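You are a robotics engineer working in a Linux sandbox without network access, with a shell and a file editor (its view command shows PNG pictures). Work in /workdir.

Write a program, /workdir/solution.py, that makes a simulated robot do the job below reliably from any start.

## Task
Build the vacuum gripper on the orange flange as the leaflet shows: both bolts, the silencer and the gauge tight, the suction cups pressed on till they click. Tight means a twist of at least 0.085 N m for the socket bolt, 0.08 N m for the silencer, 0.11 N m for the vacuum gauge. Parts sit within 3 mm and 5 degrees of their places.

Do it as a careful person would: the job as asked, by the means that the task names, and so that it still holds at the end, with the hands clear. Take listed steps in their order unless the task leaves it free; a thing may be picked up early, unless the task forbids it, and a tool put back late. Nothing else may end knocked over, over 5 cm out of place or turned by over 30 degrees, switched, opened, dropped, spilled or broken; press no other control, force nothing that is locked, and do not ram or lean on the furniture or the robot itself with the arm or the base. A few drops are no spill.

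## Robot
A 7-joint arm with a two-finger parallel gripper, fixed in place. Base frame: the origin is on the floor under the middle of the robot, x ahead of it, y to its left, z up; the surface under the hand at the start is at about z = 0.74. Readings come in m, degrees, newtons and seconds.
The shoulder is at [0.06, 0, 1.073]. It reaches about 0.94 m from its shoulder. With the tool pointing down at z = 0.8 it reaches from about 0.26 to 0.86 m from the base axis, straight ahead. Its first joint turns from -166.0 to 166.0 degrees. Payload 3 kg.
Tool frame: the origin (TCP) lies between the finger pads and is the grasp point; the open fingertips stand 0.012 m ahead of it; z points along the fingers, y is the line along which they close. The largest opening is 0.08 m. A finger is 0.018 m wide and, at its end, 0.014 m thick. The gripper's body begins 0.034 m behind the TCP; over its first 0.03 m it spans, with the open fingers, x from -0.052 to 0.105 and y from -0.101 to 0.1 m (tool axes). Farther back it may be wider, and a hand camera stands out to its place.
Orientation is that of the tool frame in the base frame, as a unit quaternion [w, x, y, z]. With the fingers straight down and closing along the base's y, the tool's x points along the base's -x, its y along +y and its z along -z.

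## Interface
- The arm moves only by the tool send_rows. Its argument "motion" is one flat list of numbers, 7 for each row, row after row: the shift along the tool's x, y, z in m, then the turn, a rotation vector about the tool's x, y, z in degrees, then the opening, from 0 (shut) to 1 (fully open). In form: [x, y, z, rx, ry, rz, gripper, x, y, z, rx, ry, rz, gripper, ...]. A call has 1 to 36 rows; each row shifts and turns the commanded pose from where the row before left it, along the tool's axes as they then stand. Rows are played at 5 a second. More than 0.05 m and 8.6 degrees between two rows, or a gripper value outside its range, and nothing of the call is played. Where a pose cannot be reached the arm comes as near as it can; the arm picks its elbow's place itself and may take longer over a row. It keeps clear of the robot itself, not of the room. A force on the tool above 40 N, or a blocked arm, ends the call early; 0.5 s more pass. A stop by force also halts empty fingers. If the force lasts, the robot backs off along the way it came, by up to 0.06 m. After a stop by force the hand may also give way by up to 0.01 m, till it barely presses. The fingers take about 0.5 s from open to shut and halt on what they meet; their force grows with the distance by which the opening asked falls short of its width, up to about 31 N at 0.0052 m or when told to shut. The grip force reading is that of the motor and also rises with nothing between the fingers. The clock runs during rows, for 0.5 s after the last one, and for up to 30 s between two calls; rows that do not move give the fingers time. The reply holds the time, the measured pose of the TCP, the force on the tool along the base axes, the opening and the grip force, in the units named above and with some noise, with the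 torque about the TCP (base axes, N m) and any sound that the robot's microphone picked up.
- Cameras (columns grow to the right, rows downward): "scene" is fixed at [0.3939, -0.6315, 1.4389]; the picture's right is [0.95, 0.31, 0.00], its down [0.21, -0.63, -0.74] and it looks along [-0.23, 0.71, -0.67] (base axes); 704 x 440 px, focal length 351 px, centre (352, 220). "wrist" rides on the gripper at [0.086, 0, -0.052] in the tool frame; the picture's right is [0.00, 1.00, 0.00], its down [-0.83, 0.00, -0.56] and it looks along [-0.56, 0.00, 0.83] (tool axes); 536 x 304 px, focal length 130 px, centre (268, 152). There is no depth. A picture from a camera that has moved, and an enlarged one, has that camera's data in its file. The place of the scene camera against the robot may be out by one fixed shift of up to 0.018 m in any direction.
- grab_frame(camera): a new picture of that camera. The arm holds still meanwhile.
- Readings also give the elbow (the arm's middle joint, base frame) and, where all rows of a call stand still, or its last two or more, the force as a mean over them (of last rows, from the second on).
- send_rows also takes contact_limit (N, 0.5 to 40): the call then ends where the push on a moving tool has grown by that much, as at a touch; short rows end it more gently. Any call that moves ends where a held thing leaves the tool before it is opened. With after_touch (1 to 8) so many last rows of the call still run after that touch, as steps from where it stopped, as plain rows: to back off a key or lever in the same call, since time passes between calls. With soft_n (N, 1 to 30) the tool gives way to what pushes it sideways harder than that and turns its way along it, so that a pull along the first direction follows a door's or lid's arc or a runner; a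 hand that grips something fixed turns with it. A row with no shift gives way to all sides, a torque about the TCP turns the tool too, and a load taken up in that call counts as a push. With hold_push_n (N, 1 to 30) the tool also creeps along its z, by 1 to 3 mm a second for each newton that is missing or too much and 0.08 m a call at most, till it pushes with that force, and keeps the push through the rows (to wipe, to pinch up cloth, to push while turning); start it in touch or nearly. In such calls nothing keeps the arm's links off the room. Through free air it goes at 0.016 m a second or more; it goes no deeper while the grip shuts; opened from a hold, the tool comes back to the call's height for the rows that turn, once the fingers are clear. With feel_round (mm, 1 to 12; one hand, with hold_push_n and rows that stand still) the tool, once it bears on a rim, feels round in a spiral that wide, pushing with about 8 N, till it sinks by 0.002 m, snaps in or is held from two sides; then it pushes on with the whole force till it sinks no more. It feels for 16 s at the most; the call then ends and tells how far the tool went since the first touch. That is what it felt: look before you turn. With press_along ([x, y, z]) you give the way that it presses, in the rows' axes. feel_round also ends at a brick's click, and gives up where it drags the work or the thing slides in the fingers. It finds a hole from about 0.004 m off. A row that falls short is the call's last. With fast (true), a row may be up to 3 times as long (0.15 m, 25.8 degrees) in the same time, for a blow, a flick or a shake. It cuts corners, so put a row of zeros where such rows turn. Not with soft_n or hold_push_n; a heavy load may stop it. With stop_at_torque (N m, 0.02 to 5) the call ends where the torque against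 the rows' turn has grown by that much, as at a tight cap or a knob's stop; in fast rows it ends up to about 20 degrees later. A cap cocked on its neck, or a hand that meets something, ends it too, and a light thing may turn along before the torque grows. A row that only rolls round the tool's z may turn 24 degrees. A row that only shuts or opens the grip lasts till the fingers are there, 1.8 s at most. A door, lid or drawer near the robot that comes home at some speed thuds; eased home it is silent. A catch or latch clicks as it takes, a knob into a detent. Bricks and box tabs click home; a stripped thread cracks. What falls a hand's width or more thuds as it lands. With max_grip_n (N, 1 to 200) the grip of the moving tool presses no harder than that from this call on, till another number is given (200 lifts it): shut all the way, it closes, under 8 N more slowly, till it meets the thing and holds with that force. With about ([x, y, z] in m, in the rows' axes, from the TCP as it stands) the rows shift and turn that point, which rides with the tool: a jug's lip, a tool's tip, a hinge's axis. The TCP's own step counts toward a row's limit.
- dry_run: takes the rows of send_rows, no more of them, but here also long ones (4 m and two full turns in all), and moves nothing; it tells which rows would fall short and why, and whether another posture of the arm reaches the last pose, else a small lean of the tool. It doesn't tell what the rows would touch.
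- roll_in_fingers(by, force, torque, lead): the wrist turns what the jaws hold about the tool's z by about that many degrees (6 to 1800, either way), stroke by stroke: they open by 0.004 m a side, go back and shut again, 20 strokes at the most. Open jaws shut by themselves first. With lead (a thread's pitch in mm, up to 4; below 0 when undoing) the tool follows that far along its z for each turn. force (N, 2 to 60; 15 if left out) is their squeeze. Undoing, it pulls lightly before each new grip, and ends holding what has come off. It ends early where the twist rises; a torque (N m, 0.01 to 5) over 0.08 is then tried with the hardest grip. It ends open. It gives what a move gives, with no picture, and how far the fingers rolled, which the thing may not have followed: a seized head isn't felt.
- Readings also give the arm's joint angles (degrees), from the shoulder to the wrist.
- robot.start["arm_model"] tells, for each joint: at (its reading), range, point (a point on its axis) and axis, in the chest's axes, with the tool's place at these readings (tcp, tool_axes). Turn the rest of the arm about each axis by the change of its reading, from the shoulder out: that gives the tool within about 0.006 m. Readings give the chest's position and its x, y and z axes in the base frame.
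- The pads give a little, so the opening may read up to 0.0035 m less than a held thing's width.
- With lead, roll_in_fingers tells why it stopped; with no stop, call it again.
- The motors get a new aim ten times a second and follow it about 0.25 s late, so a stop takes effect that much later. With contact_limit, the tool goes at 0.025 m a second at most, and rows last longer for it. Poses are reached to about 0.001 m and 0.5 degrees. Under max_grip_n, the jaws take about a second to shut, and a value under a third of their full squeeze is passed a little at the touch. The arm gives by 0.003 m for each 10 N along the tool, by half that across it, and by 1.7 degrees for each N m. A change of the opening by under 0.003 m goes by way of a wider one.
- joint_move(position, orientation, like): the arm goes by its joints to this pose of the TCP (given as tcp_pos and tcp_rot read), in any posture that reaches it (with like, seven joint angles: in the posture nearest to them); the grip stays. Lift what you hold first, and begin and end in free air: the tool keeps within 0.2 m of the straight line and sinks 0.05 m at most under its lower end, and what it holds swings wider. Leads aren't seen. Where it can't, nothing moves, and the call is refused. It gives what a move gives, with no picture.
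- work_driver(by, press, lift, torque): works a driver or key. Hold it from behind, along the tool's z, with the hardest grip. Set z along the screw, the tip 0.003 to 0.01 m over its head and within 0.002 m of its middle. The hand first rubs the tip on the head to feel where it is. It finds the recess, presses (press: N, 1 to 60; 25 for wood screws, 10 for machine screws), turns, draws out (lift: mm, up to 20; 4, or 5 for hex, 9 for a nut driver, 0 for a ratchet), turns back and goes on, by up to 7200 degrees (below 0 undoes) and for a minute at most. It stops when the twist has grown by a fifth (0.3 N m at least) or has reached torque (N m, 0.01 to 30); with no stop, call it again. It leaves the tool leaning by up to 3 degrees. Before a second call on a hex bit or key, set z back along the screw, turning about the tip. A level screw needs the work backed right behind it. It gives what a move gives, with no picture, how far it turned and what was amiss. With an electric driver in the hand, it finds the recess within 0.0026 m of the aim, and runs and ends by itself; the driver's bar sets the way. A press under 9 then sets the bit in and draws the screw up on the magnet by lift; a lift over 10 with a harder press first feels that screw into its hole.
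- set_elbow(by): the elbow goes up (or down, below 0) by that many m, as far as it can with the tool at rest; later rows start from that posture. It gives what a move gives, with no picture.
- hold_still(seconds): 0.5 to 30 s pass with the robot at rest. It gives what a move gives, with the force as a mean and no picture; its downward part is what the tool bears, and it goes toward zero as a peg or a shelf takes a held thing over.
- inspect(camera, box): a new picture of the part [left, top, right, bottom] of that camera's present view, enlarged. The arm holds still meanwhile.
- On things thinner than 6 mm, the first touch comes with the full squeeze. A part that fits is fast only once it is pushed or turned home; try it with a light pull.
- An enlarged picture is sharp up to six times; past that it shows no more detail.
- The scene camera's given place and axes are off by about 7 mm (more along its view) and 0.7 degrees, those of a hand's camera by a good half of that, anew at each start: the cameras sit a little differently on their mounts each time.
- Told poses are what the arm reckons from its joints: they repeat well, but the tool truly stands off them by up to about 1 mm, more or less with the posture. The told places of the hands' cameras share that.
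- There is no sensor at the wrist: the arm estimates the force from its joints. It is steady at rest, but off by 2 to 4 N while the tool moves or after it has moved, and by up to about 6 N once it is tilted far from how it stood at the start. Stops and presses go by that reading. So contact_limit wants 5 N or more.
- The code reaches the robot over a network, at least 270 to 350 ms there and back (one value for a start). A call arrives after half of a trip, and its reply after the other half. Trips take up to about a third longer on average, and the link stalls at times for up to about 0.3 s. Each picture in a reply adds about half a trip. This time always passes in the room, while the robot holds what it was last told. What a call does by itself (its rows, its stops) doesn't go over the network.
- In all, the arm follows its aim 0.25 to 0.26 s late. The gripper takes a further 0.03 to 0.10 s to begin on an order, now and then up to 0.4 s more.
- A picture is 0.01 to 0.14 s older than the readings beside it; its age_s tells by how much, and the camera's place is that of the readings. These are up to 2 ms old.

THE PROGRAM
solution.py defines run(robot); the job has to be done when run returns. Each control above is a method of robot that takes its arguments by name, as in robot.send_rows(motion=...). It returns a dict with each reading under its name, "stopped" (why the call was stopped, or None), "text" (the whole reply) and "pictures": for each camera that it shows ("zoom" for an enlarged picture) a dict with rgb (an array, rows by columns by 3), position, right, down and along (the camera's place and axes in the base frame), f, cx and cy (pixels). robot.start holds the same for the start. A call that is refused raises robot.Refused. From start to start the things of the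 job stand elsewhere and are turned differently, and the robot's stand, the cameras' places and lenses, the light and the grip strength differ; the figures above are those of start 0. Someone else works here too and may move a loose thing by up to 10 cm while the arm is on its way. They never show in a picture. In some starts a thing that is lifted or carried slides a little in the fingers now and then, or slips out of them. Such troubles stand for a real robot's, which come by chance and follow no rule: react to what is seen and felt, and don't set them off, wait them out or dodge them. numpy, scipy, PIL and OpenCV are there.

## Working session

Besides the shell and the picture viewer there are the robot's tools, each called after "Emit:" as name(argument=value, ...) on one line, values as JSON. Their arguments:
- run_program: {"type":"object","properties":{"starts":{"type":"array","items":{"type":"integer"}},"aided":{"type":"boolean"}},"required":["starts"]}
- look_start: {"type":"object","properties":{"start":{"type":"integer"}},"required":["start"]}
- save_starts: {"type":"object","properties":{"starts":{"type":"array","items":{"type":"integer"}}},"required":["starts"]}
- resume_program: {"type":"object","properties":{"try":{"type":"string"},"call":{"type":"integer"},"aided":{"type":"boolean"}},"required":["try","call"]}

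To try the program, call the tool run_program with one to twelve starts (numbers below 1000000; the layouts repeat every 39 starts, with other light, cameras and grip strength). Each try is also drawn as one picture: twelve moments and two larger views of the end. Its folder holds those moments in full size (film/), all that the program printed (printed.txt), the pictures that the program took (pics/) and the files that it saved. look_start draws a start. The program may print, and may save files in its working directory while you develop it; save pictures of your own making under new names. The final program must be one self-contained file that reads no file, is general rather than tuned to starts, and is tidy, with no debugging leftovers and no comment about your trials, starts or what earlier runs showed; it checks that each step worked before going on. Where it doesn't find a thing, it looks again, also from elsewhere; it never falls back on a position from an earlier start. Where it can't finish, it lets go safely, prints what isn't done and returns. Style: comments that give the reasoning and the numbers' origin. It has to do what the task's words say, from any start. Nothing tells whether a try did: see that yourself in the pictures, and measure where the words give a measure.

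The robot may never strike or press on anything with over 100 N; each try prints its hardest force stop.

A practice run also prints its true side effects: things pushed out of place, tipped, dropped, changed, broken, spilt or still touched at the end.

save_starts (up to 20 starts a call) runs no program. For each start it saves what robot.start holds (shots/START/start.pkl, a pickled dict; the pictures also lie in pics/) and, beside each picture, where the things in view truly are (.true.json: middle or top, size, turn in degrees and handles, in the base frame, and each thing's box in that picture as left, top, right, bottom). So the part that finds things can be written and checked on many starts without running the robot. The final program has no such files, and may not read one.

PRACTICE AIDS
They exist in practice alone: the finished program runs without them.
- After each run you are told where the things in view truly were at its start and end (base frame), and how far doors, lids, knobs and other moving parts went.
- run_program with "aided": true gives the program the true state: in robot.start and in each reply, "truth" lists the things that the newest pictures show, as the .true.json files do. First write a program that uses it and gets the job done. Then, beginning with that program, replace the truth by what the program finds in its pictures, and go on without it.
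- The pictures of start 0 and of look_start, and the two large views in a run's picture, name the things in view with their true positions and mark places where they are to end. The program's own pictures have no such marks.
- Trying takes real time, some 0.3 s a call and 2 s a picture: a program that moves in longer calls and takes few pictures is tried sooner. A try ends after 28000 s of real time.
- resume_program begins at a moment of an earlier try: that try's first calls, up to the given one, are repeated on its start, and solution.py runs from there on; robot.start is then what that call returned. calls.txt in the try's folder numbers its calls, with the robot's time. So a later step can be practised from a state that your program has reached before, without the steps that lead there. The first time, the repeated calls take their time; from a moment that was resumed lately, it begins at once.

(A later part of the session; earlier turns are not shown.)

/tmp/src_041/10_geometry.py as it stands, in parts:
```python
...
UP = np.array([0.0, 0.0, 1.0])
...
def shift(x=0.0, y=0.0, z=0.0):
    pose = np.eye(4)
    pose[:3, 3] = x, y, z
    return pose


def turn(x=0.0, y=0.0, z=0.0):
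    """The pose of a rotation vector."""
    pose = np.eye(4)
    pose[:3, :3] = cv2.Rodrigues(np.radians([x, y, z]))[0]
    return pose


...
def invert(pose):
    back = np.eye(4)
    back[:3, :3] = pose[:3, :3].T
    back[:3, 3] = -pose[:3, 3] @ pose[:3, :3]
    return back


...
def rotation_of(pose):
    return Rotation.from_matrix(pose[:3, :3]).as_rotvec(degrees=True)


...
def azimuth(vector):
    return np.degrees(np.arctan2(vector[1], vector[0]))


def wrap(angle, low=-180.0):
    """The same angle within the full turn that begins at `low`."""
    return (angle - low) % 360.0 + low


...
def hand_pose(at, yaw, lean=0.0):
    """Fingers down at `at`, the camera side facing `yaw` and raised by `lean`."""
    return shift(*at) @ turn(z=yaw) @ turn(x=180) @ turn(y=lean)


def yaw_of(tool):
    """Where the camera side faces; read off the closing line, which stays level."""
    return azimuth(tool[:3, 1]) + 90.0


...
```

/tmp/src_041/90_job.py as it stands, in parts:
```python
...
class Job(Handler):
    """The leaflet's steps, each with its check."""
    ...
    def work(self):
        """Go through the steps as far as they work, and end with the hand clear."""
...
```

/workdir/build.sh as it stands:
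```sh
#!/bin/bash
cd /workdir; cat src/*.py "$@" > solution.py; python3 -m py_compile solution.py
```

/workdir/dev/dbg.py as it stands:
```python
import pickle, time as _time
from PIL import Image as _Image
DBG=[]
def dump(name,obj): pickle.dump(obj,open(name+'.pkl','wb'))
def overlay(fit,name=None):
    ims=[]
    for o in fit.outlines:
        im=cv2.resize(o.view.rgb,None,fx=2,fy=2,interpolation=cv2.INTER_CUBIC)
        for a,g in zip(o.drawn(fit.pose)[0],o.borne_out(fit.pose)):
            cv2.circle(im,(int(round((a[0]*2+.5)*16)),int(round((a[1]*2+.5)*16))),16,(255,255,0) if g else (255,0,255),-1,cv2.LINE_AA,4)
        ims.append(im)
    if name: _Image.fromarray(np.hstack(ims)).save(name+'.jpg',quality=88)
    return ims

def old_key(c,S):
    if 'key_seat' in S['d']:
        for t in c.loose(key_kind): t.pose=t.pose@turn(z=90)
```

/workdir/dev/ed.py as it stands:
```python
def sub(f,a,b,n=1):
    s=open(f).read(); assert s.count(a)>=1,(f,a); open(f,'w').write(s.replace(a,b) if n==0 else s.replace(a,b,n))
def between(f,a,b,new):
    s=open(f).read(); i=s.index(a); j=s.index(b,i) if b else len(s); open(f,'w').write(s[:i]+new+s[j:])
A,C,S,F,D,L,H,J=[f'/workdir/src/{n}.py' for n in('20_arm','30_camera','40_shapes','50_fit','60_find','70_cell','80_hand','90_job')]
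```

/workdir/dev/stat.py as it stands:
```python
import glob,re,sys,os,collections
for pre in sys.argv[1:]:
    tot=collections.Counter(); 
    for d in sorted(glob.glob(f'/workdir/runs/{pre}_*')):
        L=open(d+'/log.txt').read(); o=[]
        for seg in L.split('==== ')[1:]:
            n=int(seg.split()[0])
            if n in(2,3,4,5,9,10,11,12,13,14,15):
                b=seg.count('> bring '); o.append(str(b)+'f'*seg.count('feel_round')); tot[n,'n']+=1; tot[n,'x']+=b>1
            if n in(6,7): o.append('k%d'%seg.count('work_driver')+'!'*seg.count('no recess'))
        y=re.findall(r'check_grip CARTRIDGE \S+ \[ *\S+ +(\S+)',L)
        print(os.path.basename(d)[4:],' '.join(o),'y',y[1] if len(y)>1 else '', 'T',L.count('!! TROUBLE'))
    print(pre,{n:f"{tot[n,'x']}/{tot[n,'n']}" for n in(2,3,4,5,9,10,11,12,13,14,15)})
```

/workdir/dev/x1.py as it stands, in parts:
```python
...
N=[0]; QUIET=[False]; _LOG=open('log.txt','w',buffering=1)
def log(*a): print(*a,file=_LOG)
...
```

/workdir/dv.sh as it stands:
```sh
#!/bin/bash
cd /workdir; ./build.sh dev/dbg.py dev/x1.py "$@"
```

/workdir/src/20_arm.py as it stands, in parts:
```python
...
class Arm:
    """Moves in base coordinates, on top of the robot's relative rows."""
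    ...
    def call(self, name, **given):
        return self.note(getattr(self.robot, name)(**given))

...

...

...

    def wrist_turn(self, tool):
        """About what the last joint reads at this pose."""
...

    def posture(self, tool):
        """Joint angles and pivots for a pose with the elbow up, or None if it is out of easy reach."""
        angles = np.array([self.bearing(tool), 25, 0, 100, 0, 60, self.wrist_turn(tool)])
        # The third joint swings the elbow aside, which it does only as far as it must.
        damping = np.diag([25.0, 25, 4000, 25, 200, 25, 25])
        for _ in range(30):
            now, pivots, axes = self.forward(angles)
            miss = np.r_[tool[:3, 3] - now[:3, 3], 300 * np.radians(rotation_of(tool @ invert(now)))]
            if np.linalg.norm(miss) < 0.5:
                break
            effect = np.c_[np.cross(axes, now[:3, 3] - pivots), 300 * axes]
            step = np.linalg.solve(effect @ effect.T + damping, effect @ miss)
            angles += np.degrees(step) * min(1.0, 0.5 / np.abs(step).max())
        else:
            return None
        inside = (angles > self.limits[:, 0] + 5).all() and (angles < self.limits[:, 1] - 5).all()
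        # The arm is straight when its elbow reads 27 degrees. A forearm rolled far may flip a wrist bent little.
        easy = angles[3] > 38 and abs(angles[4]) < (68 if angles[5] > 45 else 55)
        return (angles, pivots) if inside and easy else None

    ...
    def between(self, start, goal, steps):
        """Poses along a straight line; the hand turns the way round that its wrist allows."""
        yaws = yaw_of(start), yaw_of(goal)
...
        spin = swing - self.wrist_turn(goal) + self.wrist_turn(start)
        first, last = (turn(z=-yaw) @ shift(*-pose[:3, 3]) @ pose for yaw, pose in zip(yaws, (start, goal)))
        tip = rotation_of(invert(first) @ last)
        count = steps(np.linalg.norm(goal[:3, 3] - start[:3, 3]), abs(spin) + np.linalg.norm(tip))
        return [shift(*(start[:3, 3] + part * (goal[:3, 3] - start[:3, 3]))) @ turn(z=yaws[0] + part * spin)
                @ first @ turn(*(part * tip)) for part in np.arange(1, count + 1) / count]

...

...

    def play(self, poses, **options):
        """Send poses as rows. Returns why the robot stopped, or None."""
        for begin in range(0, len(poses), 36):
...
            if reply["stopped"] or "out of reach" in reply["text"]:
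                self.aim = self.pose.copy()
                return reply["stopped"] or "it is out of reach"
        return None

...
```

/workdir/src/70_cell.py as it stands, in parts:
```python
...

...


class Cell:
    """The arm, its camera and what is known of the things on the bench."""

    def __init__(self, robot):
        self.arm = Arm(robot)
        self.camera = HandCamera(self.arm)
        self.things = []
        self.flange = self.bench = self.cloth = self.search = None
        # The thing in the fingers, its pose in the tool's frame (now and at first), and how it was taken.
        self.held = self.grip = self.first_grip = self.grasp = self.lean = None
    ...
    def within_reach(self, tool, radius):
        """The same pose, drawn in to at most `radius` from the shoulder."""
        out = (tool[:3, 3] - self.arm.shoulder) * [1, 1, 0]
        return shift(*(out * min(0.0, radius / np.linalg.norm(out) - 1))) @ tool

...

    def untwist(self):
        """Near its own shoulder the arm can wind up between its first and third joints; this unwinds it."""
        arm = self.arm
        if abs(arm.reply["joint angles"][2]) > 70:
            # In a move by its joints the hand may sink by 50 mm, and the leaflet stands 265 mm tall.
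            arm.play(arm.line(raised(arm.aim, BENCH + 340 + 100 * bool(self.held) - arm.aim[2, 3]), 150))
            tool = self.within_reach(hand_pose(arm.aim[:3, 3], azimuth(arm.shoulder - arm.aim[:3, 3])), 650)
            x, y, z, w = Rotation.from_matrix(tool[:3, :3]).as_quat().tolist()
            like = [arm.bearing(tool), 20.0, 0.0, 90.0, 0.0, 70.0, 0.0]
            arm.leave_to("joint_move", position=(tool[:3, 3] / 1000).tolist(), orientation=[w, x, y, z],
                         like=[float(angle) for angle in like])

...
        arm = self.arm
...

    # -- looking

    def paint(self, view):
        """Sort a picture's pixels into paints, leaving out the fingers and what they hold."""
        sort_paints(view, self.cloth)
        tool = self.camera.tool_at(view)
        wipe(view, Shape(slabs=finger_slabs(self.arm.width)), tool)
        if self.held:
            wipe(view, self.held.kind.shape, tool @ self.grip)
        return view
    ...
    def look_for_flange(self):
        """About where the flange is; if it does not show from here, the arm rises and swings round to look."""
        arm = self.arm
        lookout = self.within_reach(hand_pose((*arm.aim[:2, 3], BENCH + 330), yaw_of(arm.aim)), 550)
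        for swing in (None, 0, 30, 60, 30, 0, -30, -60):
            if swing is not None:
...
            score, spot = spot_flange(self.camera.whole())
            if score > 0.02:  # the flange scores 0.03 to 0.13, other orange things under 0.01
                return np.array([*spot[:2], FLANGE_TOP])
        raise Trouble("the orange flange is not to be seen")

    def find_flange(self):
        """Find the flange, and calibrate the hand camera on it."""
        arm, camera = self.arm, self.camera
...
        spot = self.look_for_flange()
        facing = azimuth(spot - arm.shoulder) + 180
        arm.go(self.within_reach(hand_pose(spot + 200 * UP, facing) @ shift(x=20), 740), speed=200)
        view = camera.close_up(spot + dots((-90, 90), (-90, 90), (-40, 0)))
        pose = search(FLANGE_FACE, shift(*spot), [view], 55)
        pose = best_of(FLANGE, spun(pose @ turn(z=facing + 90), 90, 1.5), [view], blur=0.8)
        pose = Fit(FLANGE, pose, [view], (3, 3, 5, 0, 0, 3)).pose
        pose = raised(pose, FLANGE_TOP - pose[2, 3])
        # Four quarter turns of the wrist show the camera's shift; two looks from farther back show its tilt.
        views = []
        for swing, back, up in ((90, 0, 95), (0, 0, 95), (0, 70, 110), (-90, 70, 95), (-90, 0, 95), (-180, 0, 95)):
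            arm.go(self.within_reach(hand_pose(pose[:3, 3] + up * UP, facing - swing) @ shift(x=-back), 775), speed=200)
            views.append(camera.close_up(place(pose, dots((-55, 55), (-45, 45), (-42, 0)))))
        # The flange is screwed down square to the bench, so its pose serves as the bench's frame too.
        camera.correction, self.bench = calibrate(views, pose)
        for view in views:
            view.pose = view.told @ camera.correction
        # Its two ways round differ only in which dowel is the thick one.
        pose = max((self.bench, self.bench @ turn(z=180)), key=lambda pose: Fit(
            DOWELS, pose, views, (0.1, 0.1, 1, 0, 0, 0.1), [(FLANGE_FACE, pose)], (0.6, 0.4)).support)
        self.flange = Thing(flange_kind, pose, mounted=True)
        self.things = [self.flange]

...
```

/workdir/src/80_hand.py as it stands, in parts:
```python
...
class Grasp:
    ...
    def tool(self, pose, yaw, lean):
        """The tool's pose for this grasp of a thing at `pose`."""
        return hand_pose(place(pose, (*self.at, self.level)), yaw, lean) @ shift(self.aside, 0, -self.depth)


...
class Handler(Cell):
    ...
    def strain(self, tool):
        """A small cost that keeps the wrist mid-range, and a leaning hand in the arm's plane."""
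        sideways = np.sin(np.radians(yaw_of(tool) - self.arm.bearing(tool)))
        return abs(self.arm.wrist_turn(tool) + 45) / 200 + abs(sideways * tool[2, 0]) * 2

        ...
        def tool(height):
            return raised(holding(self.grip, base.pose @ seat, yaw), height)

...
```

```bash
cd /workdir && cat > /tmp/e.py <<'EOF'
exec(open('/workdir/dev/ed.py').read())
sub(A,'''    def wrist_turn(self, tool):
        """About what the last joint reads at this pose."""
        return wrap(azimuth(tool[:3, 3] - self.shoulder) + 180 - yaw_of(tool), self.cut)
''','''    def bearing(self, tool):
        """The direction in which a pose lies from the shoulder."""
        return azimuth(tool[:3, 3] - self.shoulder)

    def swung(self, tool, bearing):
        """The same pose, swung round the shoulder to this bearing."""
        return shift(*self.shoulder) @ turn(z=bearing - self.bearing(tool)) @ shift(*-self.shoulder) @ tool

    def wrist_turn(self, tool):
        """About what the last joint reads at this pose."""
        return wrap(self.bearing(tool) + 180 - yaw_of(tool), self.cut)
''')
sub(A,'np.array([azimuth(tool[:3, 3] - self.shoulder), 25,','np.array([self.bearing(tool), 25,')
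sub(A,'swing = wrap(azimuth(goal[:3, 3] - self.shoulder) - azimuth(start[:3, 3] - self.shoulder))','swing = wrap(self.bearing(goal) - self.bearing(start))')
sub(A,'''    def play(self, poses, **options):
        """Send poses as rows. Returns why the robot stopped, or None."""
        for begin in range(0, len(poses), 36):
            motion = []
            for pose in poses[begin:begin + 36]:
                step = invert(self.aim) @ pose
                motion += [*(step[:3, 3] / 1000), *rotation_of(step), self.opening / 80]
                self.aim = pose
            reply = self.call("send_rows", motion=[float(value) for value in motion], **options)
''','''    def rows(self, poses):
        """The robot's rows for going through these poses."""
        steps = [invert(before) @ pose for before, pose in zip([self.aim, *poses], poses)]
        return [float(value) for step in steps for value in (*step[:3, 3] / 1000, *rotation_of(step), self.opening / 80)]

    def meets_itself(self, *poses):
        """Whether the robot's own body is in the way through these poses; nothing moves."""
        return "robot's body" in self.robot.dry_run(motion=self.rows(poses))["text"]

    def play(self, poses, **options):
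        """Send poses as rows. Returns why the robot stopped, or None."""
        for begin in range(0, len(poses), 36):
            batch = poses[begin:begin + 36]
            motion, self.aim = self.rows(batch), batch[-1]
            reply = self.call("send_rows", motion=motion, **options)
''')
sub(L,'like = [azimuth(tool[:3, 3] - arm.shoulder), 20.0,','like = [arm.bearing(tool), 20.0,')
sub(H,'yaw_of(tool) - azimuth(tool[:3, 3] - self.arm.shoulder))','yaw_of(tool) - self.arm.bearing(tool))')
sub(L,'''    # -- looking
''','''    def leave_post(self):
        """An arm that begins behind the post on its base swings back, folds in and comes round on the inside."""
        arm = self.arm
        if wrap(arm.bearing(arm.aim), -90) > POST_BEARING - 45 and arm.meets_itself(arm.swung(arm.aim, 45)):
            # The post stands 280 mm from the shoulder. Folded in, the hand turns its slim back to it and passes.
            back, front = POST_BEARING + 38, POST_BEARING - 60
            for bearing, out, over in ((POST_BEARING + 5, 460, 20), (back, 460, 20), (back, 300, 250), (back, 100, 340),
                                       (POST_BEARING, 100, 340), (front + 30, 100, 340), (front, 100, 340),
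                                       (front, 300, 250), (front, 500, 20)):
                arm.go(arm.swung(hand_pose(arm.shoulder + [out, 0, over], 180), bearing), speed=200)

    # -- looking
''')
sub(L,'''
class Cell:''','''
POST_BEARING = 140  # of the upright post on the back left corner of the robot's base, as the scene camera shows it


class Cell:''')
between(L,'''        for swing in (None, 0, 30, 60''','''            score, spot''','''        for swing in (None, 0, 30, 60, 30, 0, -30, -60):
            if swing is not None:
                arm.go(arm.swung(lookout, min(arm.bearing(lookout) + swing, POST_BEARING - 30)))
''')
sub(L,'''        arm, camera = self.arm, self.camera
        spot = self.look_for_flange()
''','''        arm, camera = self.arm, self.camera
        self.leave_post()
        spot = self.look_for_flange()
''')
EOF
python3 /tmp/e.py; awk 'length>120 {print FILENAME": "FNR": "length}' src/*.py; cat > dev/e_post.py <<'EOF'
def experiment(c):
    a=c.arm
    STOP[0]=2
    g=Arm.go
    def go(self,*p,**k):
        g(self,*p,**k)
        if N[0]==0: log('   q',np.round(self.reply['joint angles']),self.pose[:3,3].round())
    Arm.go=go
    Job.work(c); print(np.round(a.reply['joint angles']),len(c.things))
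EOF
./dv.sh dev/e_post.py
```

```text
src/20_arm.py: 102: 121
```

Emit:
run_program(starts=[122,1058,1565,1136,1760,1370])

```text
start 122: the program ran to its end; ended at 80 s after 48 calls; force stops 0; side effects: none; picture: runs/049_start122/film.png
truly, at the start (base frame, m): adapter disc middle [0.001, 0.597, 0.747], turned 80.0 degrees; gripper plate middle [-0.115, 0.601, 0.764], turned 86.0 degrees; ejector cartridge middle [0.223, 0.662, 0.758], turned -48.0 degrees; silencer middle [0.174, 0.566, 0.753], turned -3.0 degrees; vacuum gauge middle [0.032, 0.765, 0.753], turned 114.0 degrees; suction cup middle [0.182, 0.667, 0.761], turned 176.0 degrees; suction cup middle [0.027, 0.654, 0.753], turned -77.0 degrees; suction cup middle [0.088, 0.722, 0.753], turned -155.0 degrees; suction cup middle [0.144, 0.5, 0.753], turned -46.0 degrees
truly, at the end (base frame, m): adapter disc middle [0.001, 0.597, 0.747], turned 80.0 degrees; gripper plate middle [-0.115, 0.601, 0.764], turned 86.0 degrees; ejector cartridge middle [0.223, 0.662, 0.758], turned -48.0 degrees; silencer middle [0.174, 0.566, 0.753], turned -3.0 degrees; vacuum gauge middle [0.032, 0.765, 0.753], turned 114.0 degrees; suction cup middle [0.182, 0.667, 0.761], turned 176.0 degrees; suction cup middle [0.027, 0.654, 0.753], turned -77.0 degrees; suction cup middle [0.088, 0.722, 0.753], turned -155.0 degrees; suction cup middle [0.144, 0.5, 0.753], turned -46.0 degrees; leaflet middle [0.091, 0.928, 0.873], turned 4.0 degrees; hex key middle [0.374, 0.68, 0.793], turned -34.0 degrees; gauge stand middle [0.01, 0.71, 0.745], turned 0.0 degrees; drilled block middle [0.332, 0.708, 0.751], turned -34.0 degrees; peg board middle [0.335, 0.58, 0.747], turned 0.0 degrees
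Not done: the adapter disc, the gripper plate, putting in bolt 1, putting in bolt 2, tightening bolt 1, tightening bolt 2, putting the key back, the ejector cartridge, the silencer, the vacuum gauge, suction cup 1, suction cup 2, suction cup 3, suction cup 4, putting the block back, putting the peg board back
[79. 38.  8. 61. -5. 81. -4.] 17

start 1058: the program ran to its end; ended at 77 s after 46 calls; force stops 0; side effects: none; picture: runs/049_start1058/film.png
truly, at the start (base frame, m): adapter disc middle [0.001, 0.597, 0.747], turned 80.0 degrees; gripper plate middle [-0.115, 0.601, 0.764], turned 86.0 degrees; ejector cartridge middle [0.223, 0.662, 0.758], turned -48.0 degrees; socket bolt middle [0.292, 0.466, 0.756], turned 136.0 degrees; silencer middle [0.174, 0.566, 0.753], turned -3.0 degrees; vacuum gauge middle [0.032, 0.765, 0.753], turned 114.0 degrees; suction cup middle [0.182, 0.667, 0.761], turned 176.0 degrees; suction cup middle [0.027, 0.654, 0.753], turned -77.0 degrees; suction cup middle [0.088, 0.722, 0.753], turned -155.0 degrees; suction cup middle [0.144, 0.5, 0.753], turned -46.0 degrees
truly, at the end (base frame, m): adapter disc middle [0.001, 0.597, 0.747], turned 80.0 degrees; gripper plate middle [-0.115, 0.601, 0.764], turned 86.0 degrees; ejector cartridge middle [0.223, 0.662, 0.758], turned -48.0 degrees; socket bolt middle [0.292, 0.466, 0.756], turned 136.0 degrees; silencer middle [0.174, 0.566, 0.753], turned -3.0 degrees; vacuum gauge middle [0.032, 0.765, 0.753], turned 114.0 degrees; suction cup middle [0.182, 0.667, 0.761], turned 176.0 degrees; suction cup middle [0.027, 0.654, 0.753], turned -77.0 degrees; suction cup middle [0.088, 0.722, 0.753], turned -155.0 degrees; suction cup middle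 [0.144, 0.5, 0.753], turned -46.0 degrees; leaflet middle [0.091, 0.928, 0.873], turned 4.0 degrees; hex key middle [0.374, 0.68, 0.793], turned -34.0 degrees; gauge stand middle [0.01, 0.71, 0.745], turned 0.0 degrees; drilled block middle [0.332, 0.708, 0.751], turned -34.0 degrees; peg board middle [0.335, 0.58, 0.747], turned 0.0 degrees
Not done: the adapter disc, the gripper plate, putting in bolt 1, putting in bolt 2, tightening bolt 1, tightening bolt 2, putting the key back, the ejector cartridge, the silencer, the vacuum gauge, suction cup 1, suction cup 2, suction cup 3, suction cup 4, putting the block back, putting the peg board back
[79. 38.  8. 62. -5. 80. -4.] 17

start 1565: the program ran to its end; ended at 77 s after 46 calls; force stops 0; side effects: none; picture: runs/049_start1565/film.png
truly, at the start (base frame, m): adapter disc middle [0.001, 0.597, 0.747], turned 80.0 degrees; gripper plate middle [-0.115, 0.601, 0.764], turned 86.0 degrees; ejector cartridge middle [0.223, 0.662, 0.758], turned -48.0 degrees; socket bolt middle [0.183, 0.777, 0.756], turned -113.0 degrees; silencer middle [0.174, 0.566, 0.753], turned -3.0 degrees; vacuum gauge middle [0.032, 0.765, 0.753], turned 114.0 degrees; suction cup middle [0.182, 0.667, 0.761], turned 176.0 degrees; suction cup middle [0.027, 0.654, 0.753], turned -77.0 degrees; suction cup middle [0.088, 0.722, 0.753], turned -155.0 degrees; suction cup middle [0.144, 0.5, 0.753], turned -46.0 degrees
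truly, at the end (base frame, m): adapter disc middle [0.001, 0.597, 0.747], turned 80.0 degrees; gripper plate middle [-0.115, 0.601, 0.764], turned 86.0 degrees; ejector cartridge middle [0.223, 0.662, 0.758], turned -48.0 degrees; socket bolt middle [0.183, 0.777, 0.756], turned -113.0 degrees; silencer middle [0.174, 0.566, 0.753], turned -3.0 degrees; vacuum gauge middle [0.032, 0.765, 0.753], turned 114.0 degrees; suction cup middle [0.182, 0.667, 0.761], turned 176.0 degrees; suction cup middle [0.027, 0.654, 0.753], turned -77.0 degrees; suction cup middle [0.088, 0.722, 0.753], turned -155.0 degrees; suction cup middle [0.144, 0.5, 0.753], turned -46.0 degrees; leaflet middle [0.091, 0.928, 0.873], turned 4.0 degrees; hex key middle [0.374, 0.68, 0.793], turned -34.0 degrees; gauge stand middle [0.01, 0.71, 0.745], turned 0.0 degrees; drilled block middle [0.332, 0.708, 0.751], turned -34.0 degrees; peg board middle [0.335, 0.58, 0.747], turned 0.0 degrees
Not done: the adapter disc, the gripper plate, putting in bolt 1, putting in bolt 2, tightening bolt 1, tightening bolt 2, putting the key back, the ejector cartridge, the silencer, the vacuum gauge, suction cup 1, suction cup 2, suction cup 3, suction cup 4, putting the block back, putting the peg board back
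[78. 38. 10. 63. -6. 80. -3.] 17

start 1136: the program ran to its end; ended at 59 s after 37 calls; force stops 0; side effects: none; picture: runs/049_start1136/film.png
truly, at the start (base frame, m): adapter disc middle [0.001, 0.597, 0.747], turned 80.0 degrees; gripper plate middle [-0.115, 0.601, 0.764], turned 86.0 degrees; ejector cartridge middle [0.223, 0.662, 0.758], turned -48.0 degrees; socket bolt middle [0.292, 0.466, 0.756], turned 136.0 degrees; silencer middle [0.174, 0.566, 0.753], turned -3.0 degrees; vacuum gauge middle [0.032, 0.765, 0.753], turned 114.0 degrees; suction cup middle [0.182, 0.667, 0.761], turned 176.0 degrees; suction cup middle [0.027, 0.654, 0.753], turned -77.0 degrees; suction cup middle [0.088, 0.722, 0.753], turned -155.0 degrees; suction cup middle [0.144, 0.5, 0.753], turned -46.0 degrees; gauge stand middle [0.01, 0.71, 0.745], turned 0.0 degrees
truly, at the end (base frame, m): adapter disc middle [0.001, 0.597, 0.747], turned 80.0 degrees; gripper plate middle [-0.115, 0.601, 0.764], turned 86.0 degrees; ejector cartridge middle [0.223, 0.662, 0.758], turned -48.0 degrees; silencer middle [0.174, 0.566, 0.753], turned -3.0 degrees; vacuum gauge middle [0.032, 0.765, 0.753], turned 114.0 degrees; suction cup middle [0.182, 0.667, 0.761], turned 176.0 degrees; suction cup middle [0.027, 0.654, 0.753], turned -77.0 degrees; suction cup middle [0.088, 0.722, 0.753], turned -155.0 degrees; leaflet middle [0.091, 0.928, 0.873], turned 4.0 degrees; hex key middle [0.374, 0.68, 0.793], turned -34.0 degrees; gauge stand middle [0.01, 0.71, 0.745], turned 0.0 degrees; drilled block middle [0.333, 0.708, 0.751], turned -34.0 degrees; peg board middle [0.335, 0.58, 0.747], turned 0.0 degrees
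Not done: the adapter disc, the gripper plate, putting in bolt 1, putting in bolt 2, tightening bolt 1, tightening bolt 2, putting the key back, the ejector cartridge, the silencer, the vacuum gauge, suction cup 1, suction cup 2, suction cup 3, suction cup 4, putting the block back, putting the peg board back
[ 60.  44.  42.  61. -28.  84.   6.] 17

start 1760: the program ran to its end; ended at 60 s after 37 calls; force stops 0; side effects: none; picture: runs/049_start1760/film.png
truly, at the start (base frame, m): adapter disc middle [0.001, 0.597, 0.747], turned 80.0 degrees; gripper plate middle [-0.115, 0.601, 0.764], turned 86.0 degrees; ejector cartridge middle [0.223, 0.662, 0.758], turned -48.0 degrees; socket bolt middle [0.183, 0.777, 0.756], turned -113.0 degrees; silencer middle [0.174, 0.566, 0.753], turned -3.0 degrees; vacuum gauge middle [0.032, 0.765, 0.753], turned 114.0 degrees; suction cup middle [0.182, 0.667, 0.761], turned 176.0 degrees; suction cup middle [0.027, 0.654, 0.753], turned -77.0 degrees; suction cup middle [0.088, 0.722, 0.753], turned -155.0 degrees; suction cup middle [0.144, 0.5, 0.753], turned -46.0 degrees; gauge stand middle [0.01, 0.71, 0.745], turned 0.0 degrees
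truly, at the end (base frame, m): adapter disc middle [0.001, 0.597, 0.747], turned 80.0 degrees; gripper plate middle [-0.115, 0.601, 0.764], turned 86.0 degrees; ejector cartridge middle [0.223, 0.662, 0.758], turned -48.0 degrees; socket bolt middle [0.183, 0.777, 0.756], turned -113.0 degrees; silencer middle [0.174, 0.566, 0.753], turned -3.0 degrees; vacuum gauge middle [0.032, 0.765, 0.753], turned 114.0 degrees; suction cup middle [0.182, 0.667, 0.761], turned 176.0 degrees; suction cup middle [0.027, 0.654, 0.753], turned -77.0 degrees; suction cup middle [0.088, 0.722, 0.753], turned -155.0 degrees; suction cup middle [0.144, 0.5, 0.753], turned -46.0 degrees; leaflet middle [0.091, 0.928, 0.873], turned 4.0 degrees; hex key middle [0.374, 0.68, 0.793], turned -34.0 degrees; gauge stand middle [0.01, 0.71, 0.745], turned 0.0 degrees; drilled block middle [0.333, 0.708, 0.751], turned -34.0 degrees; peg board middle [0.335, 0.58, 0.747], turned 0.0 degrees
Not done: the adapter disc, the gripper plate, putting in bolt 1, putting in bolt 2, tightening bolt 1, tightening bolt 2, putting the key back, the ejector cartridge, the silencer, the vacuum gauge, suction cup 1, suction cup 2, suction cup 3, suction cup 4, putting the block back, putting the peg board back
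[ 66.  41.  31.  62. -20.  82.   3.] 17

start 1370: the program ran to its end; ended at 56 s after 36 calls; force stops 0; side effects: none; picture: runs/049_start1370/film.png
truly, at the start (base frame, m): adapter disc middle [0.001, 0.597, 0.747], turned 80.0 degrees; gripper plate middle [-0.115, 0.601, 0.764], turned 86.0 degrees; ejector cartridge middle [0.223, 0.662, 0.758], turned -48.0 degrees; socket bolt middle [0.292, 0.466, 0.756], turned 136.0 degrees; silencer middle [0.174, 0.566, 0.753], turned -3.0 degrees; vacuum gauge middle [0.032, 0.765, 0.753], turned 114.0 degrees; suction cup middle [0.182, 0.667, 0.761], turned 176.0 degrees; suction cup middle [0.027, 0.654, 0.753], turned -77.0 degrees; suction cup middle [0.088, 0.722, 0.753], turned -155.0 degrees; suction cup middle [0.144, 0.5, 0.753], turned -46.0 degrees; gauge stand middle [0.01, 0.71, 0.745], turned 0.0 degrees; peg board middle [0.335, 0.58, 0.747], turned 0.0 degrees; hex key middle [0.374, 0.68, 0.793], turned -34.0 degrees
truly, at the end (base frame, m): adapter disc middle [0.001, 0.597, 0.747], turned 80.0 degrees; gripper plate middle [-0.115, 0.601, 0.764], turned 86.0 degrees; ejector cartridge middle [0.223, 0.662, 0.758], turned -48.0 degrees; socket bolt middle [0.292, 0.466, 0.756], turned 136.0 degrees; silencer middle [0.174, 0.566, 0.753], turned -3.0 degrees; vacuum gauge middle [0.032, 0.765, 0.753], turned 114.0 degrees; suction cup middle [0.182, 0.667, 0.761], turned 176.0 degrees; suction cup middle [0.027, 0.654, 0.753], turned -77.0 degrees; suction cup middle [0.088, 0.722, 0.753], turned -155.0 degrees; suction cup middle [0.144, 0.5, 0.753], turned -46.0 degrees; leaflet middle [0.091, 0.928, 0.873], turned 4.0 degrees; hex key middle [0.374,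 0.68, 0.793], turned -34.0 degrees; gauge stand middle [0.01, 0.71, 0.745], turned 0.0 degrees; drilled block middle [0.333, 0.708, 0.751], turned -34.0 degrees; peg board middle [0.335, 0.58, 0.747], turned 0.0 degrees
Not done: the adapter disc, the gripper plate, putting in bolt 1, putting in bolt 2, tightening bolt 1, tightening bolt 2, putting the key back, the ejector cartridge, the silencer, the vacuum gauge, suction cup 1, suction cup 2, suction cup 3, suction cup 4, putting the block back, putting the peg board back
[ 66.  41.  30.  62. -20.  82.   3.] 17
```

```bash
cd /workdir && cat > /tmp/e.py <<'EOF'
exec(open('/workdir/dev/ed.py').read())
sub(A,'''        steps = [invert(before) @ pose for before, pose in zip([self.aim, *poses], poses)]
        return [float(value) for step in steps for value in (*step[:3, 3] / 1000, *rotation_of(step), self.opening / 80)]
''','''        steps = [invert(before) @ pose for before, pose in zip([self.aim, *poses], poses)]
        return np.ravel([[*step[:3, 3] / 1000, *rotation_of(step), self.opening / 80] for step in steps]).tolist()
''')
sub(L,'''    def untwist(self):
''','''    def untwist(self, most=70):
''')
sub(L,'[2]) > 70:','[2]) > most:')
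sub(L,'''        arm.go(self.within_reach(hand_pose(spot + 200 * UP, facing) @ shift(x=20), 740), speed=200)
''','''        over = self.within_reach(hand_pose(spot + 200 * UP, facing) @ shift(x=20), 740)
        arm.go(over, speed=200)
        # The plans reckon with the elbow up, and the arm may have begun with it swung aside.
        with contextlib.suppress(arm.robot.Refused):
            self.untwist(20)
        arm.go(over, speed=200)
''')
EOF
python3 /tmp/e.py; awk 'length>120 {print FILENAME": "FNR": "length}' src/*.py; python3 dev/stat.py 041 2>&1 | tail -16; grep -h "height" runs/041_*/log.txt | awk '{k=$2" "$3; if($2=="silencer"){k=$2;v=$3;w=$5}else{v=$4;w=$6}; k=k" "w; a[k]=a[k]" "v} END{for(k in a)print k":"a[k]}' | sort | cut -c1-330; grep -n "TROUBLE" runs/041_*/log.txt | grep -v start122 | cut -c1-220; grep -n -B8 -A6 "STOP:.*40\|STOP:.*force" runs/041_start129/log.txt | grep -v "^--" | cut -c1-330 | head -50
```

```text
start122  y  T 6
start123 2 1 1 1 k4 k3 2 1 1 1 1 1 1 y -0.1 T 0
start124 1 1 1 1 k4 k5!! 1 1 1 1 1 1 1 y 0.3 T 0
start125 1 1 1 1 k3 k4 1 1 1 1 1 1 1 y 0.5 T 0
start126 1 1 1 1 k3 k3 1 1 1 1 1 1 1 y 0. T 0
start127 1 1 2 1 k5 k4 1 1 1 1 1 1 1 y -0.1 T 0
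start128 1 1 1 1 k4 k4 1 1 1 1 1 1 1 y -0.3 T 0
start129 1 1 1 1 k4 k7!!!! 1 1 1 1 1 1 1 y 0.1 T 0
start130 1 1 1 1 k3 k4 1 1 1 1 1 1 1 y 0.2 T 3
start131 2 1 1 1 k4 k4 1 1 1 1 1 1 1 y 0.1 T 0
start132 1 1 1 1 k3 k4 1 1 1 1 1 1 1 y 0.1 T 0
start133 2 1 1 1 k4 k4 1 2 1 1 1 1 1 y -0.2 T 3
041 {2: '3/11', 3: '0/11', 4: '1/11', 5: '0/11', 9: '1/11', 10: '1/11', 11: '0/11', 12: '0/11', 13: '0/11', 14: '0/11', 15: '0/11'}
adapter disc 0.0: -0.47 -0.41 -0.68 -0.73 -0.22 -0.07 0.14 -0.2 -0.17 -0.34 -0.32
ejector cartridge 7.0: 7.44 7.14 7.22 6.86 7.24 7.05 7.01 6.65 7.28 6.72 6.95
gripper plate 14.0: 13.77 14.02 13.51 13.59 13.45 13.66 14.25 13.88 13.91 14.11 13.83
height_over BOLT -0.1: 0.77 0.77 0.86 0.86 0.98 0.98 0.83 0.83 0.93 0.93 0.91 0.91 0.89 0.89
height_over BOLT -0.: 0.74
height_over BOLT 0.1: 0.70 0.70 1.00 1.00 0.85 0.85 0.74 0.74 0.95 0.81 0.79 0.85 0.85 0.91 0.91
height_over BOLT 0.2: 0.81 0.85 0.84 0.84
height_over BOLT 0.: 0.93 0.93 0.91 0.89 0.98 0.72 0.72 0.74 0.76 0.76
height_over CARTRIDGE -0.1: 0.96
height_over CARTRIDGE -0.: 0.96 0.96 0.96 0.97 0.97 0.94 0.94
height_over CARTRIDGE 0.1: 0.96 0.96 0.94 0.94
height_over CARTRIDGE 0.2: 0.97 0.97 0.94 0.94
height_over CARTRIDGE 0.: 0.99 0.99 0.96 0.96 0.99 0.99
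height_over CUP -0.1: 0.85 0.83
height_over CUP -0.: 0.91 0.91 0.84 0.85
height_over CUP 0.1: 0.89 0.88 0.91 0.91 0.94 0.94 0.89 0.89 0.90 0.90 0.83 0.83 0.93 0.91 0.91 0.88 0.89 0.88 0.88 0.92 0.91 0.94 0.93 0.96 0.96 0.94 0.94 0.82 0.82 0.90 0.90 0.91 0.90 0.92 0.92 0.90 0.90 0.88
height_over CUP 0.2: 0.92 0.92 0.85 0.85 0.81 0.81 0.90 0.89 0.93 0.91 0.90 0.90 0.96 0.96 0.87 0.87 0.84 0.84
height_over CUP 0.: 0.94 0.94 0.94 0.94 0.96 0.96 0.93 0.93 0.93 0.90 0.90 0.92 0.92 0.93 0.93 0.96 0.96 0.93 0.94 0.89 0.89 0.89 0.89 0.93 0.93 0.89
height_over DISC -0.1: 0.94 0.94 0.90 0.90
height_over DISC 0.1: 0.96 0.97
height_over DISC 0.2: 0.89 0.89 0.78 0.79 0.97 0.97
height_over DISC 0.3: 0.97 0.97 0.98 0.98 0.96 0.96 0.99 0.99 0.96 0.96
height_over FLANGE -0.2: 0.74 0.95 1.00 0.81
height_over FLANGE 0.1: 0.88 0.77 0.81 0.92 0.82 0.85
height_over FLANGE 0.2: 0.91 0.92 0.94
height_over FLANGE 0.: 0.85 0.00 0.94 0.92 0.87 0.00 0.80 0.83 0.00
height_over GAUGE -0.1: 0.91 0.91 0.91 0.91 0.88 0.88 0.91 0.92 0.96 0.96 0.92 0.92 0.92 0.92 0.93 0.93
height_over GAUGE -0.2: 0.86 0.85
height_over GAUGE 0.1: 0.87 0.87 0.82 0.82 0.87 0.87 0.90 0.90 0.90 0.90
height_over GAUGE 0.2: 0.89 0.89
height_over GAUGE 0.: 0.94 0.94 0.92 0.92 0.91 0.91 0.93 0.93 0.90 0.90 0.89 0.89 0.88 0.88
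height_over PLATE -0.1: 0.88 0.87 0.83 0.76 0.77 0.91 0.79 0.92 0.89 0.87 0.87 0.82 0.88 0.83 0.72
height_over PLATE -0.2: 0.84 0.79 0.84 0.89 0.80
height_over PLATE -0.3: 0.83 0.83 0.80
height_over PLATE -0.4: 0.84
height_over PLATE -0.: 0.87 0.86 0.84 0.77 0.85 0.88 0.81 0.86 0.84 0.86 0.90 0.82
height_over PLATE 0.1: 0.90 0.90 0.86 0.84 0.86 0.85 0.89 0.79 0.82 0.77 0.84 0.81 0.81 0.84 0.82 0.78 0.82 0.83 0.84 0.87 0.86 0.87 0.90 0.78 0.82 0.87 0.84 0.90 0.90 0.90 0.88 0.80 0.78 0.79 0.86 0.80 0.86 0.86 0.82 0.82 0.83 0.77 0.80 0.85 0.83
height_over PLATE 0.2: 0.87 0.76 0.86 0.83 0.87 0.70 0.69 0.80 0.81 0.83 0.90 0.77 0.92 0.87 0.85 0.78 0.77 0.81 0.74
height_over PLATE 0.3: 0.89 0.71 0.74 0.75 0.81 0.88 0.86 0.90
height_over PLATE 0.: 0.86 0.82 0.90 0.87 0.92 0.86 0.90 0.85 0.89 0.91 0.86 0.84 0.79 0.83 0.79 0.84 0.91 0.91 0.88 0.85 0.85 0.83 0.88 0.90 0.90 0.90 0.87 0.77 0.90 0.86 0.81 0.84 0.85 0.83 0.78
height_over SILENCER 0.1: 0.84 0.90 0.90 0.92 0.92 0.93 0.93 0.91 0.91 0.93 0.93 0.94 0.94 0.93 0.93 0.89 0.89 0.87 0.87 0.90 0.89
height_over SILENCER 0.2: 0.84
height_over SILENCER 0.: 0.89 0.89 0.95 0.95 0.87 0.87 0.87 0.87 0.86 0.86 0.86 0.85 0.96 0.96 0.94 0.94 0.92 0.92 0.92 0.92 0.84 0.84
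silencer 20.0: 20.35 20.42 20.4 20.58 20.57 20.43 20.35 20.62 20.3 20.46 20.58
silencer 23.2: 23.44 23.43 23.47 23.52 23.65 23.25 23.32 23.63 23.34 23.39 23.62
socket bolt -15.0: -15.06 -15.68 -15.58 -14.94 -15.58 -15.04 -15.37 -15.56 -15.07 -15.44 -15.29 -14.98 -15.21 -15.06 -15.47 -14.99 -15.28 -15.22 -15.53 -15.21 -15.67 -14.85
suction cup 40.3: 40.65 40.56 40.0 39.97 40.18 40.23 40.21 40.31 39.9 40.29 40.0 40.15 40.13 40.5 39.83 39.61 40.02 40.47 39.97 40.27 40.05 40.21 40.1 40.23 39.89 39.94 40.27 40.36 40.07 40.27 40.09 40.45 40.3 40.31 40.39 40.36 40.02 40.31 39.97 40.25 39.99 40.44 39.74 39.98
vacuum gauge 32.1: 32.63 32.32 32.41 32.69 32.71 32.4 32.24 32.38 32.42 32.43 32.67
vacuum gauge 35.2: 35.66 35.35 35.56 35.56 35.62 35.38 35.05 35.42 35.37 35.39 35.4
runs/041_start130/log.txt:76:!! TROUBLE the gripper plate is not in the fingers as it should be ['mount', 'fetch', 'pick', 'check_grip']
runs/041_start130/log.txt:80:!! TROUBLE the arm did not get where it was sent (stopped in row 1: the held thing left the tool; the commanded pose is now the measured one) ['work', 'attempt', 'recover', 'withdraw']
runs/041_start130/log.txt:81:!! TROUBLE the gripper plate is not in the fingers as it should be ['work', 'attempt', 'recover', 'check_grip']
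runs/041_start133/log.txt:60:!! TROUBLE the gripper plate is not in the fingers as it should be ['mount', 'fetch', 'pick', 'check_grip']
runs/041_start133/log.txt:64:!! TROUBLE the arm did not get where it was sent (stopped in row 1: the held thing left the tool; the commanded pose is now the measured one) ['work', 'attempt', 'recover', 'withdraw']
runs/041_start133/log.txt:65:!! TROUBLE the gripper plate is not in the fingers as it should be ['work', 'attempt', 'recover', 'check_grip']
74-> bring gripper plate t=146 call=104
75- o36 check_grip BOLT 0.84 [ 0.6  0.1  0.1  0.1 -0.8 -0. ]
76- o37 bring PLATE 0.89 [-0.3  0.3  0.3  0.   0.  -0.3]
77- o38 check_grip BOLT 0.86 [ 0.5  0.1  0.2  0.1 -0.7  0. ]
78- o39 bring PLATE 0.88 [ 0.2 -0.2  0.   0.   0.  -0.1]
79-  home_in [ 0.12  0.18 -0.4 ] 12.4s
80- o40 check_grip BOLT 0.82 [ 0.4  0.1  0.2  0.2 -0.5 -0. ]
81- o41 check_grip BOLT 0.78 [ 0.2  0.2 -0.   0.3 -0.2 -0. ]
82:  t=170.3 send_rows {'contact_limit': 8} STOP:stopped in row 12: the force on the tool changed by as much 
83-     tcp_pos: [0.4531, 0.4432, 0.8259]; wrist_force: [-0.3, 0.2, 0.4]; moment: [0.02, 0.04, -0.03]; width: 0.009; grasp_force: 35.0
84-> let_go  t=170 call=121
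85- o42 height_over PLATE 0.87 [ 0.1 -0.2  0.1  0.   0.   0. ]
86- o43 height_over BOLT 0.72 [ 0.   0.1  0.8 -0.1  0.1  0. ]
87- o44 height_over BOLT 0.72 [ 0.   0.1  0.8 -0.1  0.1  0. ]
88-  height socket bolt -15.21 want -15.0
96- o49 check_grip BOLT 0.94 [ 0.1 -0.7 -0.1 -0.9 -0.1  0.2]
97-> bring gripper plate t=189 call=135
98- o50 check_grip BOLT 0.93 [-0.5 -0.4 -0.3 -0.7  0.5  0.3]
99- o51 bring PLATE 0.87 [-0.2 -0.4 -0.1  0.   0.  -0. ]
100- o52 check_grip BOLT 0.91 [-0.4 -0.4 -0.3 -0.7  0.5  0.3]
101- o53 bring PLATE 0.85 [ 0.2 -0.1  0.1  0.   0.  -0. ]
102-  home_in [ 0.    0.02 -0.02] 5.0s
103- o54 check_grip BOLT 0.93 [-0.5 -0.3 -0.3 -0.6  0.5  0.3]
104:  t=206.3 send_rows {'contact_limit': 8} STOP:stopped in row 12: the force on the tool passed its limit at
105-     tcp_pos: [0.4248, 0.4729, 0.8291]; wrist_force: [0.2, 0.2, -0.9]; moment: [0.02, 0.0, -0.03]; width: 0.0088; grasp_force: 34.6; stops so far: 1, the hardest at 40 N
106-> let_go  t=206 call=146
107-  t=207.7 send_rows {} 
108-     tcp_pos: [0.4246, 0.4728, 0.8291]; wrist_force: [1.2, 0.3, -1.0]; mean force: [0.86, 0.39, -0.96]; moment: [0.0, 0.07, -0.07]; width: 0.0178; grasp_force: 0.1; stops so far: 1, the hardest at 40 N
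109-  t=210.0 send_rows {} 
110-     tcp_pos: [0.437, 0.4585, 0.8844]; wrist_force: [0.0, 0.0, -2.4]; moment: [0.0, 0.11, -0.08]; width: 0.0178; grasp_force: 0.1; stops so far: 1, the hardest at 40 N
397-  t=918.0 send_rows {} 
398-     tcp_pos: [0.4378, 0.4601, 0.8871]; wrist_force: [0.0, -0.5, 1.0]; moment: [0.01, 0.05, -0.16]; width: 0.0248; grasp_force: 34.7; stops so far: 1, the hardest at 40 N
399- o110 check_grip SILENCER 0.97 [ 0.   0.   0.2  0.1  0.1 -0. ]
400- o111 bring PLATE 0.83 [ 0.1 -0.  -0.   0.   0.   0. ]
401-  t=920.6 send_rows {} 
402-     tcp_pos: [0.4382, 0.4603, 0.8763]; wrist_force: [1.6, -0.5, 1.0]; moment: [0.01, 0.22, -0.11]; width: 0.0248; grasp_force: 35.4; stops so far: 1, the hardest at 40 N
403-  home_in [ 0.03  0.3  -0.11] 2.6s
404- o112 check_grip SILENCER 0.97 [ 0.   0.   0.2  0.1  0.1 -0. ]
405:  t=924.6 send_rows {'contact_limit': 8} STOP:stopped in row 11: the force on the tool changed by as much 
406-     tcp_pos: [0.4385, 0.46, 0.8536]; wrist_force: [0.6, 0.5, 0.9]; moment: [-0.1, 0.05, -0.08]; width: 0.0247; grasp_force: 35.2; stops so far: 1, the hardest at 40 N
407-> let_go  t=925 call=305
408-  t=926.0 send_rows {} 
409-     tcp_pos: [0.4385, 0.46, 0.8536]; wrist_force: [0.6, 0.0, 0.3]; mean force: [0.51, 0.17, 0.33]; moment: [0.0, 0.13, -0.11]; width: 0.0337; grasp_force: 0.0; stops so far: 1, the hardest at 40 N
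410-  t=928.4 send_rows {} 
411-     tcp_pos: [0.438, 0.4599, 0.9134]; wrist_force: [0.7, -0.3, 0.3]; moment: [-0.01, 0.18, -0.08]; width: 0.0337; grasp_force: 0.1; stops so far: 1, the hardest at 40 N
```

```bash
cd /workdir && awk '/==== 7/,/==== 8/' runs/041_start129/log.txt | grep -v "stops so far\|send_rows {} $" | cut -c1-200 | head -50;  awk '/==== 7/,/==== 8/' runs/041_start129/log.txt | grep "turned" | sed 's/.*grasp_force/gf/' | cut -c1-400; awk '/==== 7/,/==== 8/' runs/041_start124/log.txt | grep "turned" | sed 's/.*grasp_force/gf/' | cut -c1-400
```

```text
==== 7 tightening bolt 2 t=420 call=197 [  34.   18.   15.  117.   -6.   46. -116.]
 o73 check_grip KEY 0.99 [ 0.3 -0.9 -0.2 -0.6 -0.2 -0.1]
> bring gripper plate t=420 call=198
 o74 check_grip KEY 0.97 [-0.8 -0.6 -0.1 -0.4  0.6 -0.3]
 o75 bring PLATE 0.86 [ 0.1  0.  -0.2  0.   0.  -0. ]
 o76 check_grip KEY 0.97 [-0.9 -0.8 -0.2 -0.5  0.6 -0.5]
 o77 bring PLATE 0.87 [ 0.   0.1 -0.1  0.   0.   0. ]
  home_in [0.27 0.04 0.45] 5.2s
 o78 check_grip KEY 0.97 [-0.8 -0.7 -0.3 -0.5  0.6 -0.3]
  t=501.5 work_driver {'by': 3600, 'press': 10, 'lift': 5, 'torque': 0.25} 
 o79 check_grip KEY 0.95 [-0.1  1.3 -0.2  0.8 -0.  -0.4]
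  home_in [-0.61  0.28  0.23] 3.5s
  t=571.2 work_driver {'by': 3600, 'press': 10, 'lift': 5, 'torque': 0.25} STOP:the bit has found no recess
 o80 check_grip KEY 0.98 [ 0.7 -1.  -0.2 -0.7 -0.4 -0.2]
  home_in [0.59 0.14 0.85] 1.2s
  t=626.4 work_driver {'by': 3600, 'press': 10, 'lift': 5, 'torque': 0.25} 
 o81 check_grip KEY 0.96 [-0.6  1.4 -0.3  0.9  0.3 -0.2]
  home_in [-0.39 -0.44 -0.13] 1.4s
  t=679.0 work_driver {'by': 3600, 'press': 10, 'lift': 5, 'torque': 0.25} STOP:the twist has grown
 o82 check_grip KEY 0.91 [-2.   1.  -0.   0.7  1.3 -0. ]
  home_in [-0.26 -0.12 -0.53] 1.2s
  t=746.5 work_driver {'by': 3600, 'press': 10, 'lift': 5, 'torque': 0.25} STOP:the bit has found no recess
 o83 check_grip KEY 0.91 [-1.1  0.2 -0.2  0.2  0.7 -0.1]
  home_in [-0.22  0.27  0.33] 1.3s
  t=817.6 work_driver {'by': 3600, 'press': 10, 'lift': 5, 'torque': 0.25} STOP:the twist has grown
 o84 check_grip KEY 0.92 [-1.4 -1.4 -0.3 -0.8  0.9 -0.3]
  home_in [ 0.35 -0.11 -0.16] 1.2s
  t=836.2 work_driver {'by': 3600, 'press': 10, 'lift': 5, 'torque': 0.25} STOP:the twist has grown
==== 8 putting the key back t=839 call=243 [   3.   29.   53.  114.  -30.   52. -170.]
gf: 35.2; stops so far: 1, the hardest at 40 N; turned: 855.0
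gf: 35.3; stops so far: 1, the hardest at 40 N; turned: 0.0; stopped: the bit has found no recess
gf: 35.1; stops so far: 1, the hardest at 40 N; turned: 101.0
gf: 35.0; stops so far: 1, the hardest at 40 N; turned: 5.0; stopped: the twist has grown
gf: 34.9; stops so far: 1, the hardest at 40 N; turned: 0.0; stopped: the bit has found no recess
gf: 35.0; stops so far: 1, the hardest at 40 N; turned: 5.0; stopped: the twist has grown
gf: 35.0; stops so far: 1, the hardest at 40 N; turned: 5.0; stopped: the twist has grown
gf: 28.2; turned: 682.0
gf: 28.0; turned: 742.0
gf: 27.6; turned: 0.0; stopped: the bit has found no recess
gf: 27.8; turned: 5.0; stopped: the twist has grown
gf: 27.7; turned: 5.0; stopped: the twist has grown
```

```bash
cd /workdir && ./dv.sh; rm -rf /tmp/src_050; cp -r src /tmp/src_050; df -h /workdir | tail -1
```

```text
/dev/vda        252G   12G   70G  15% /
```

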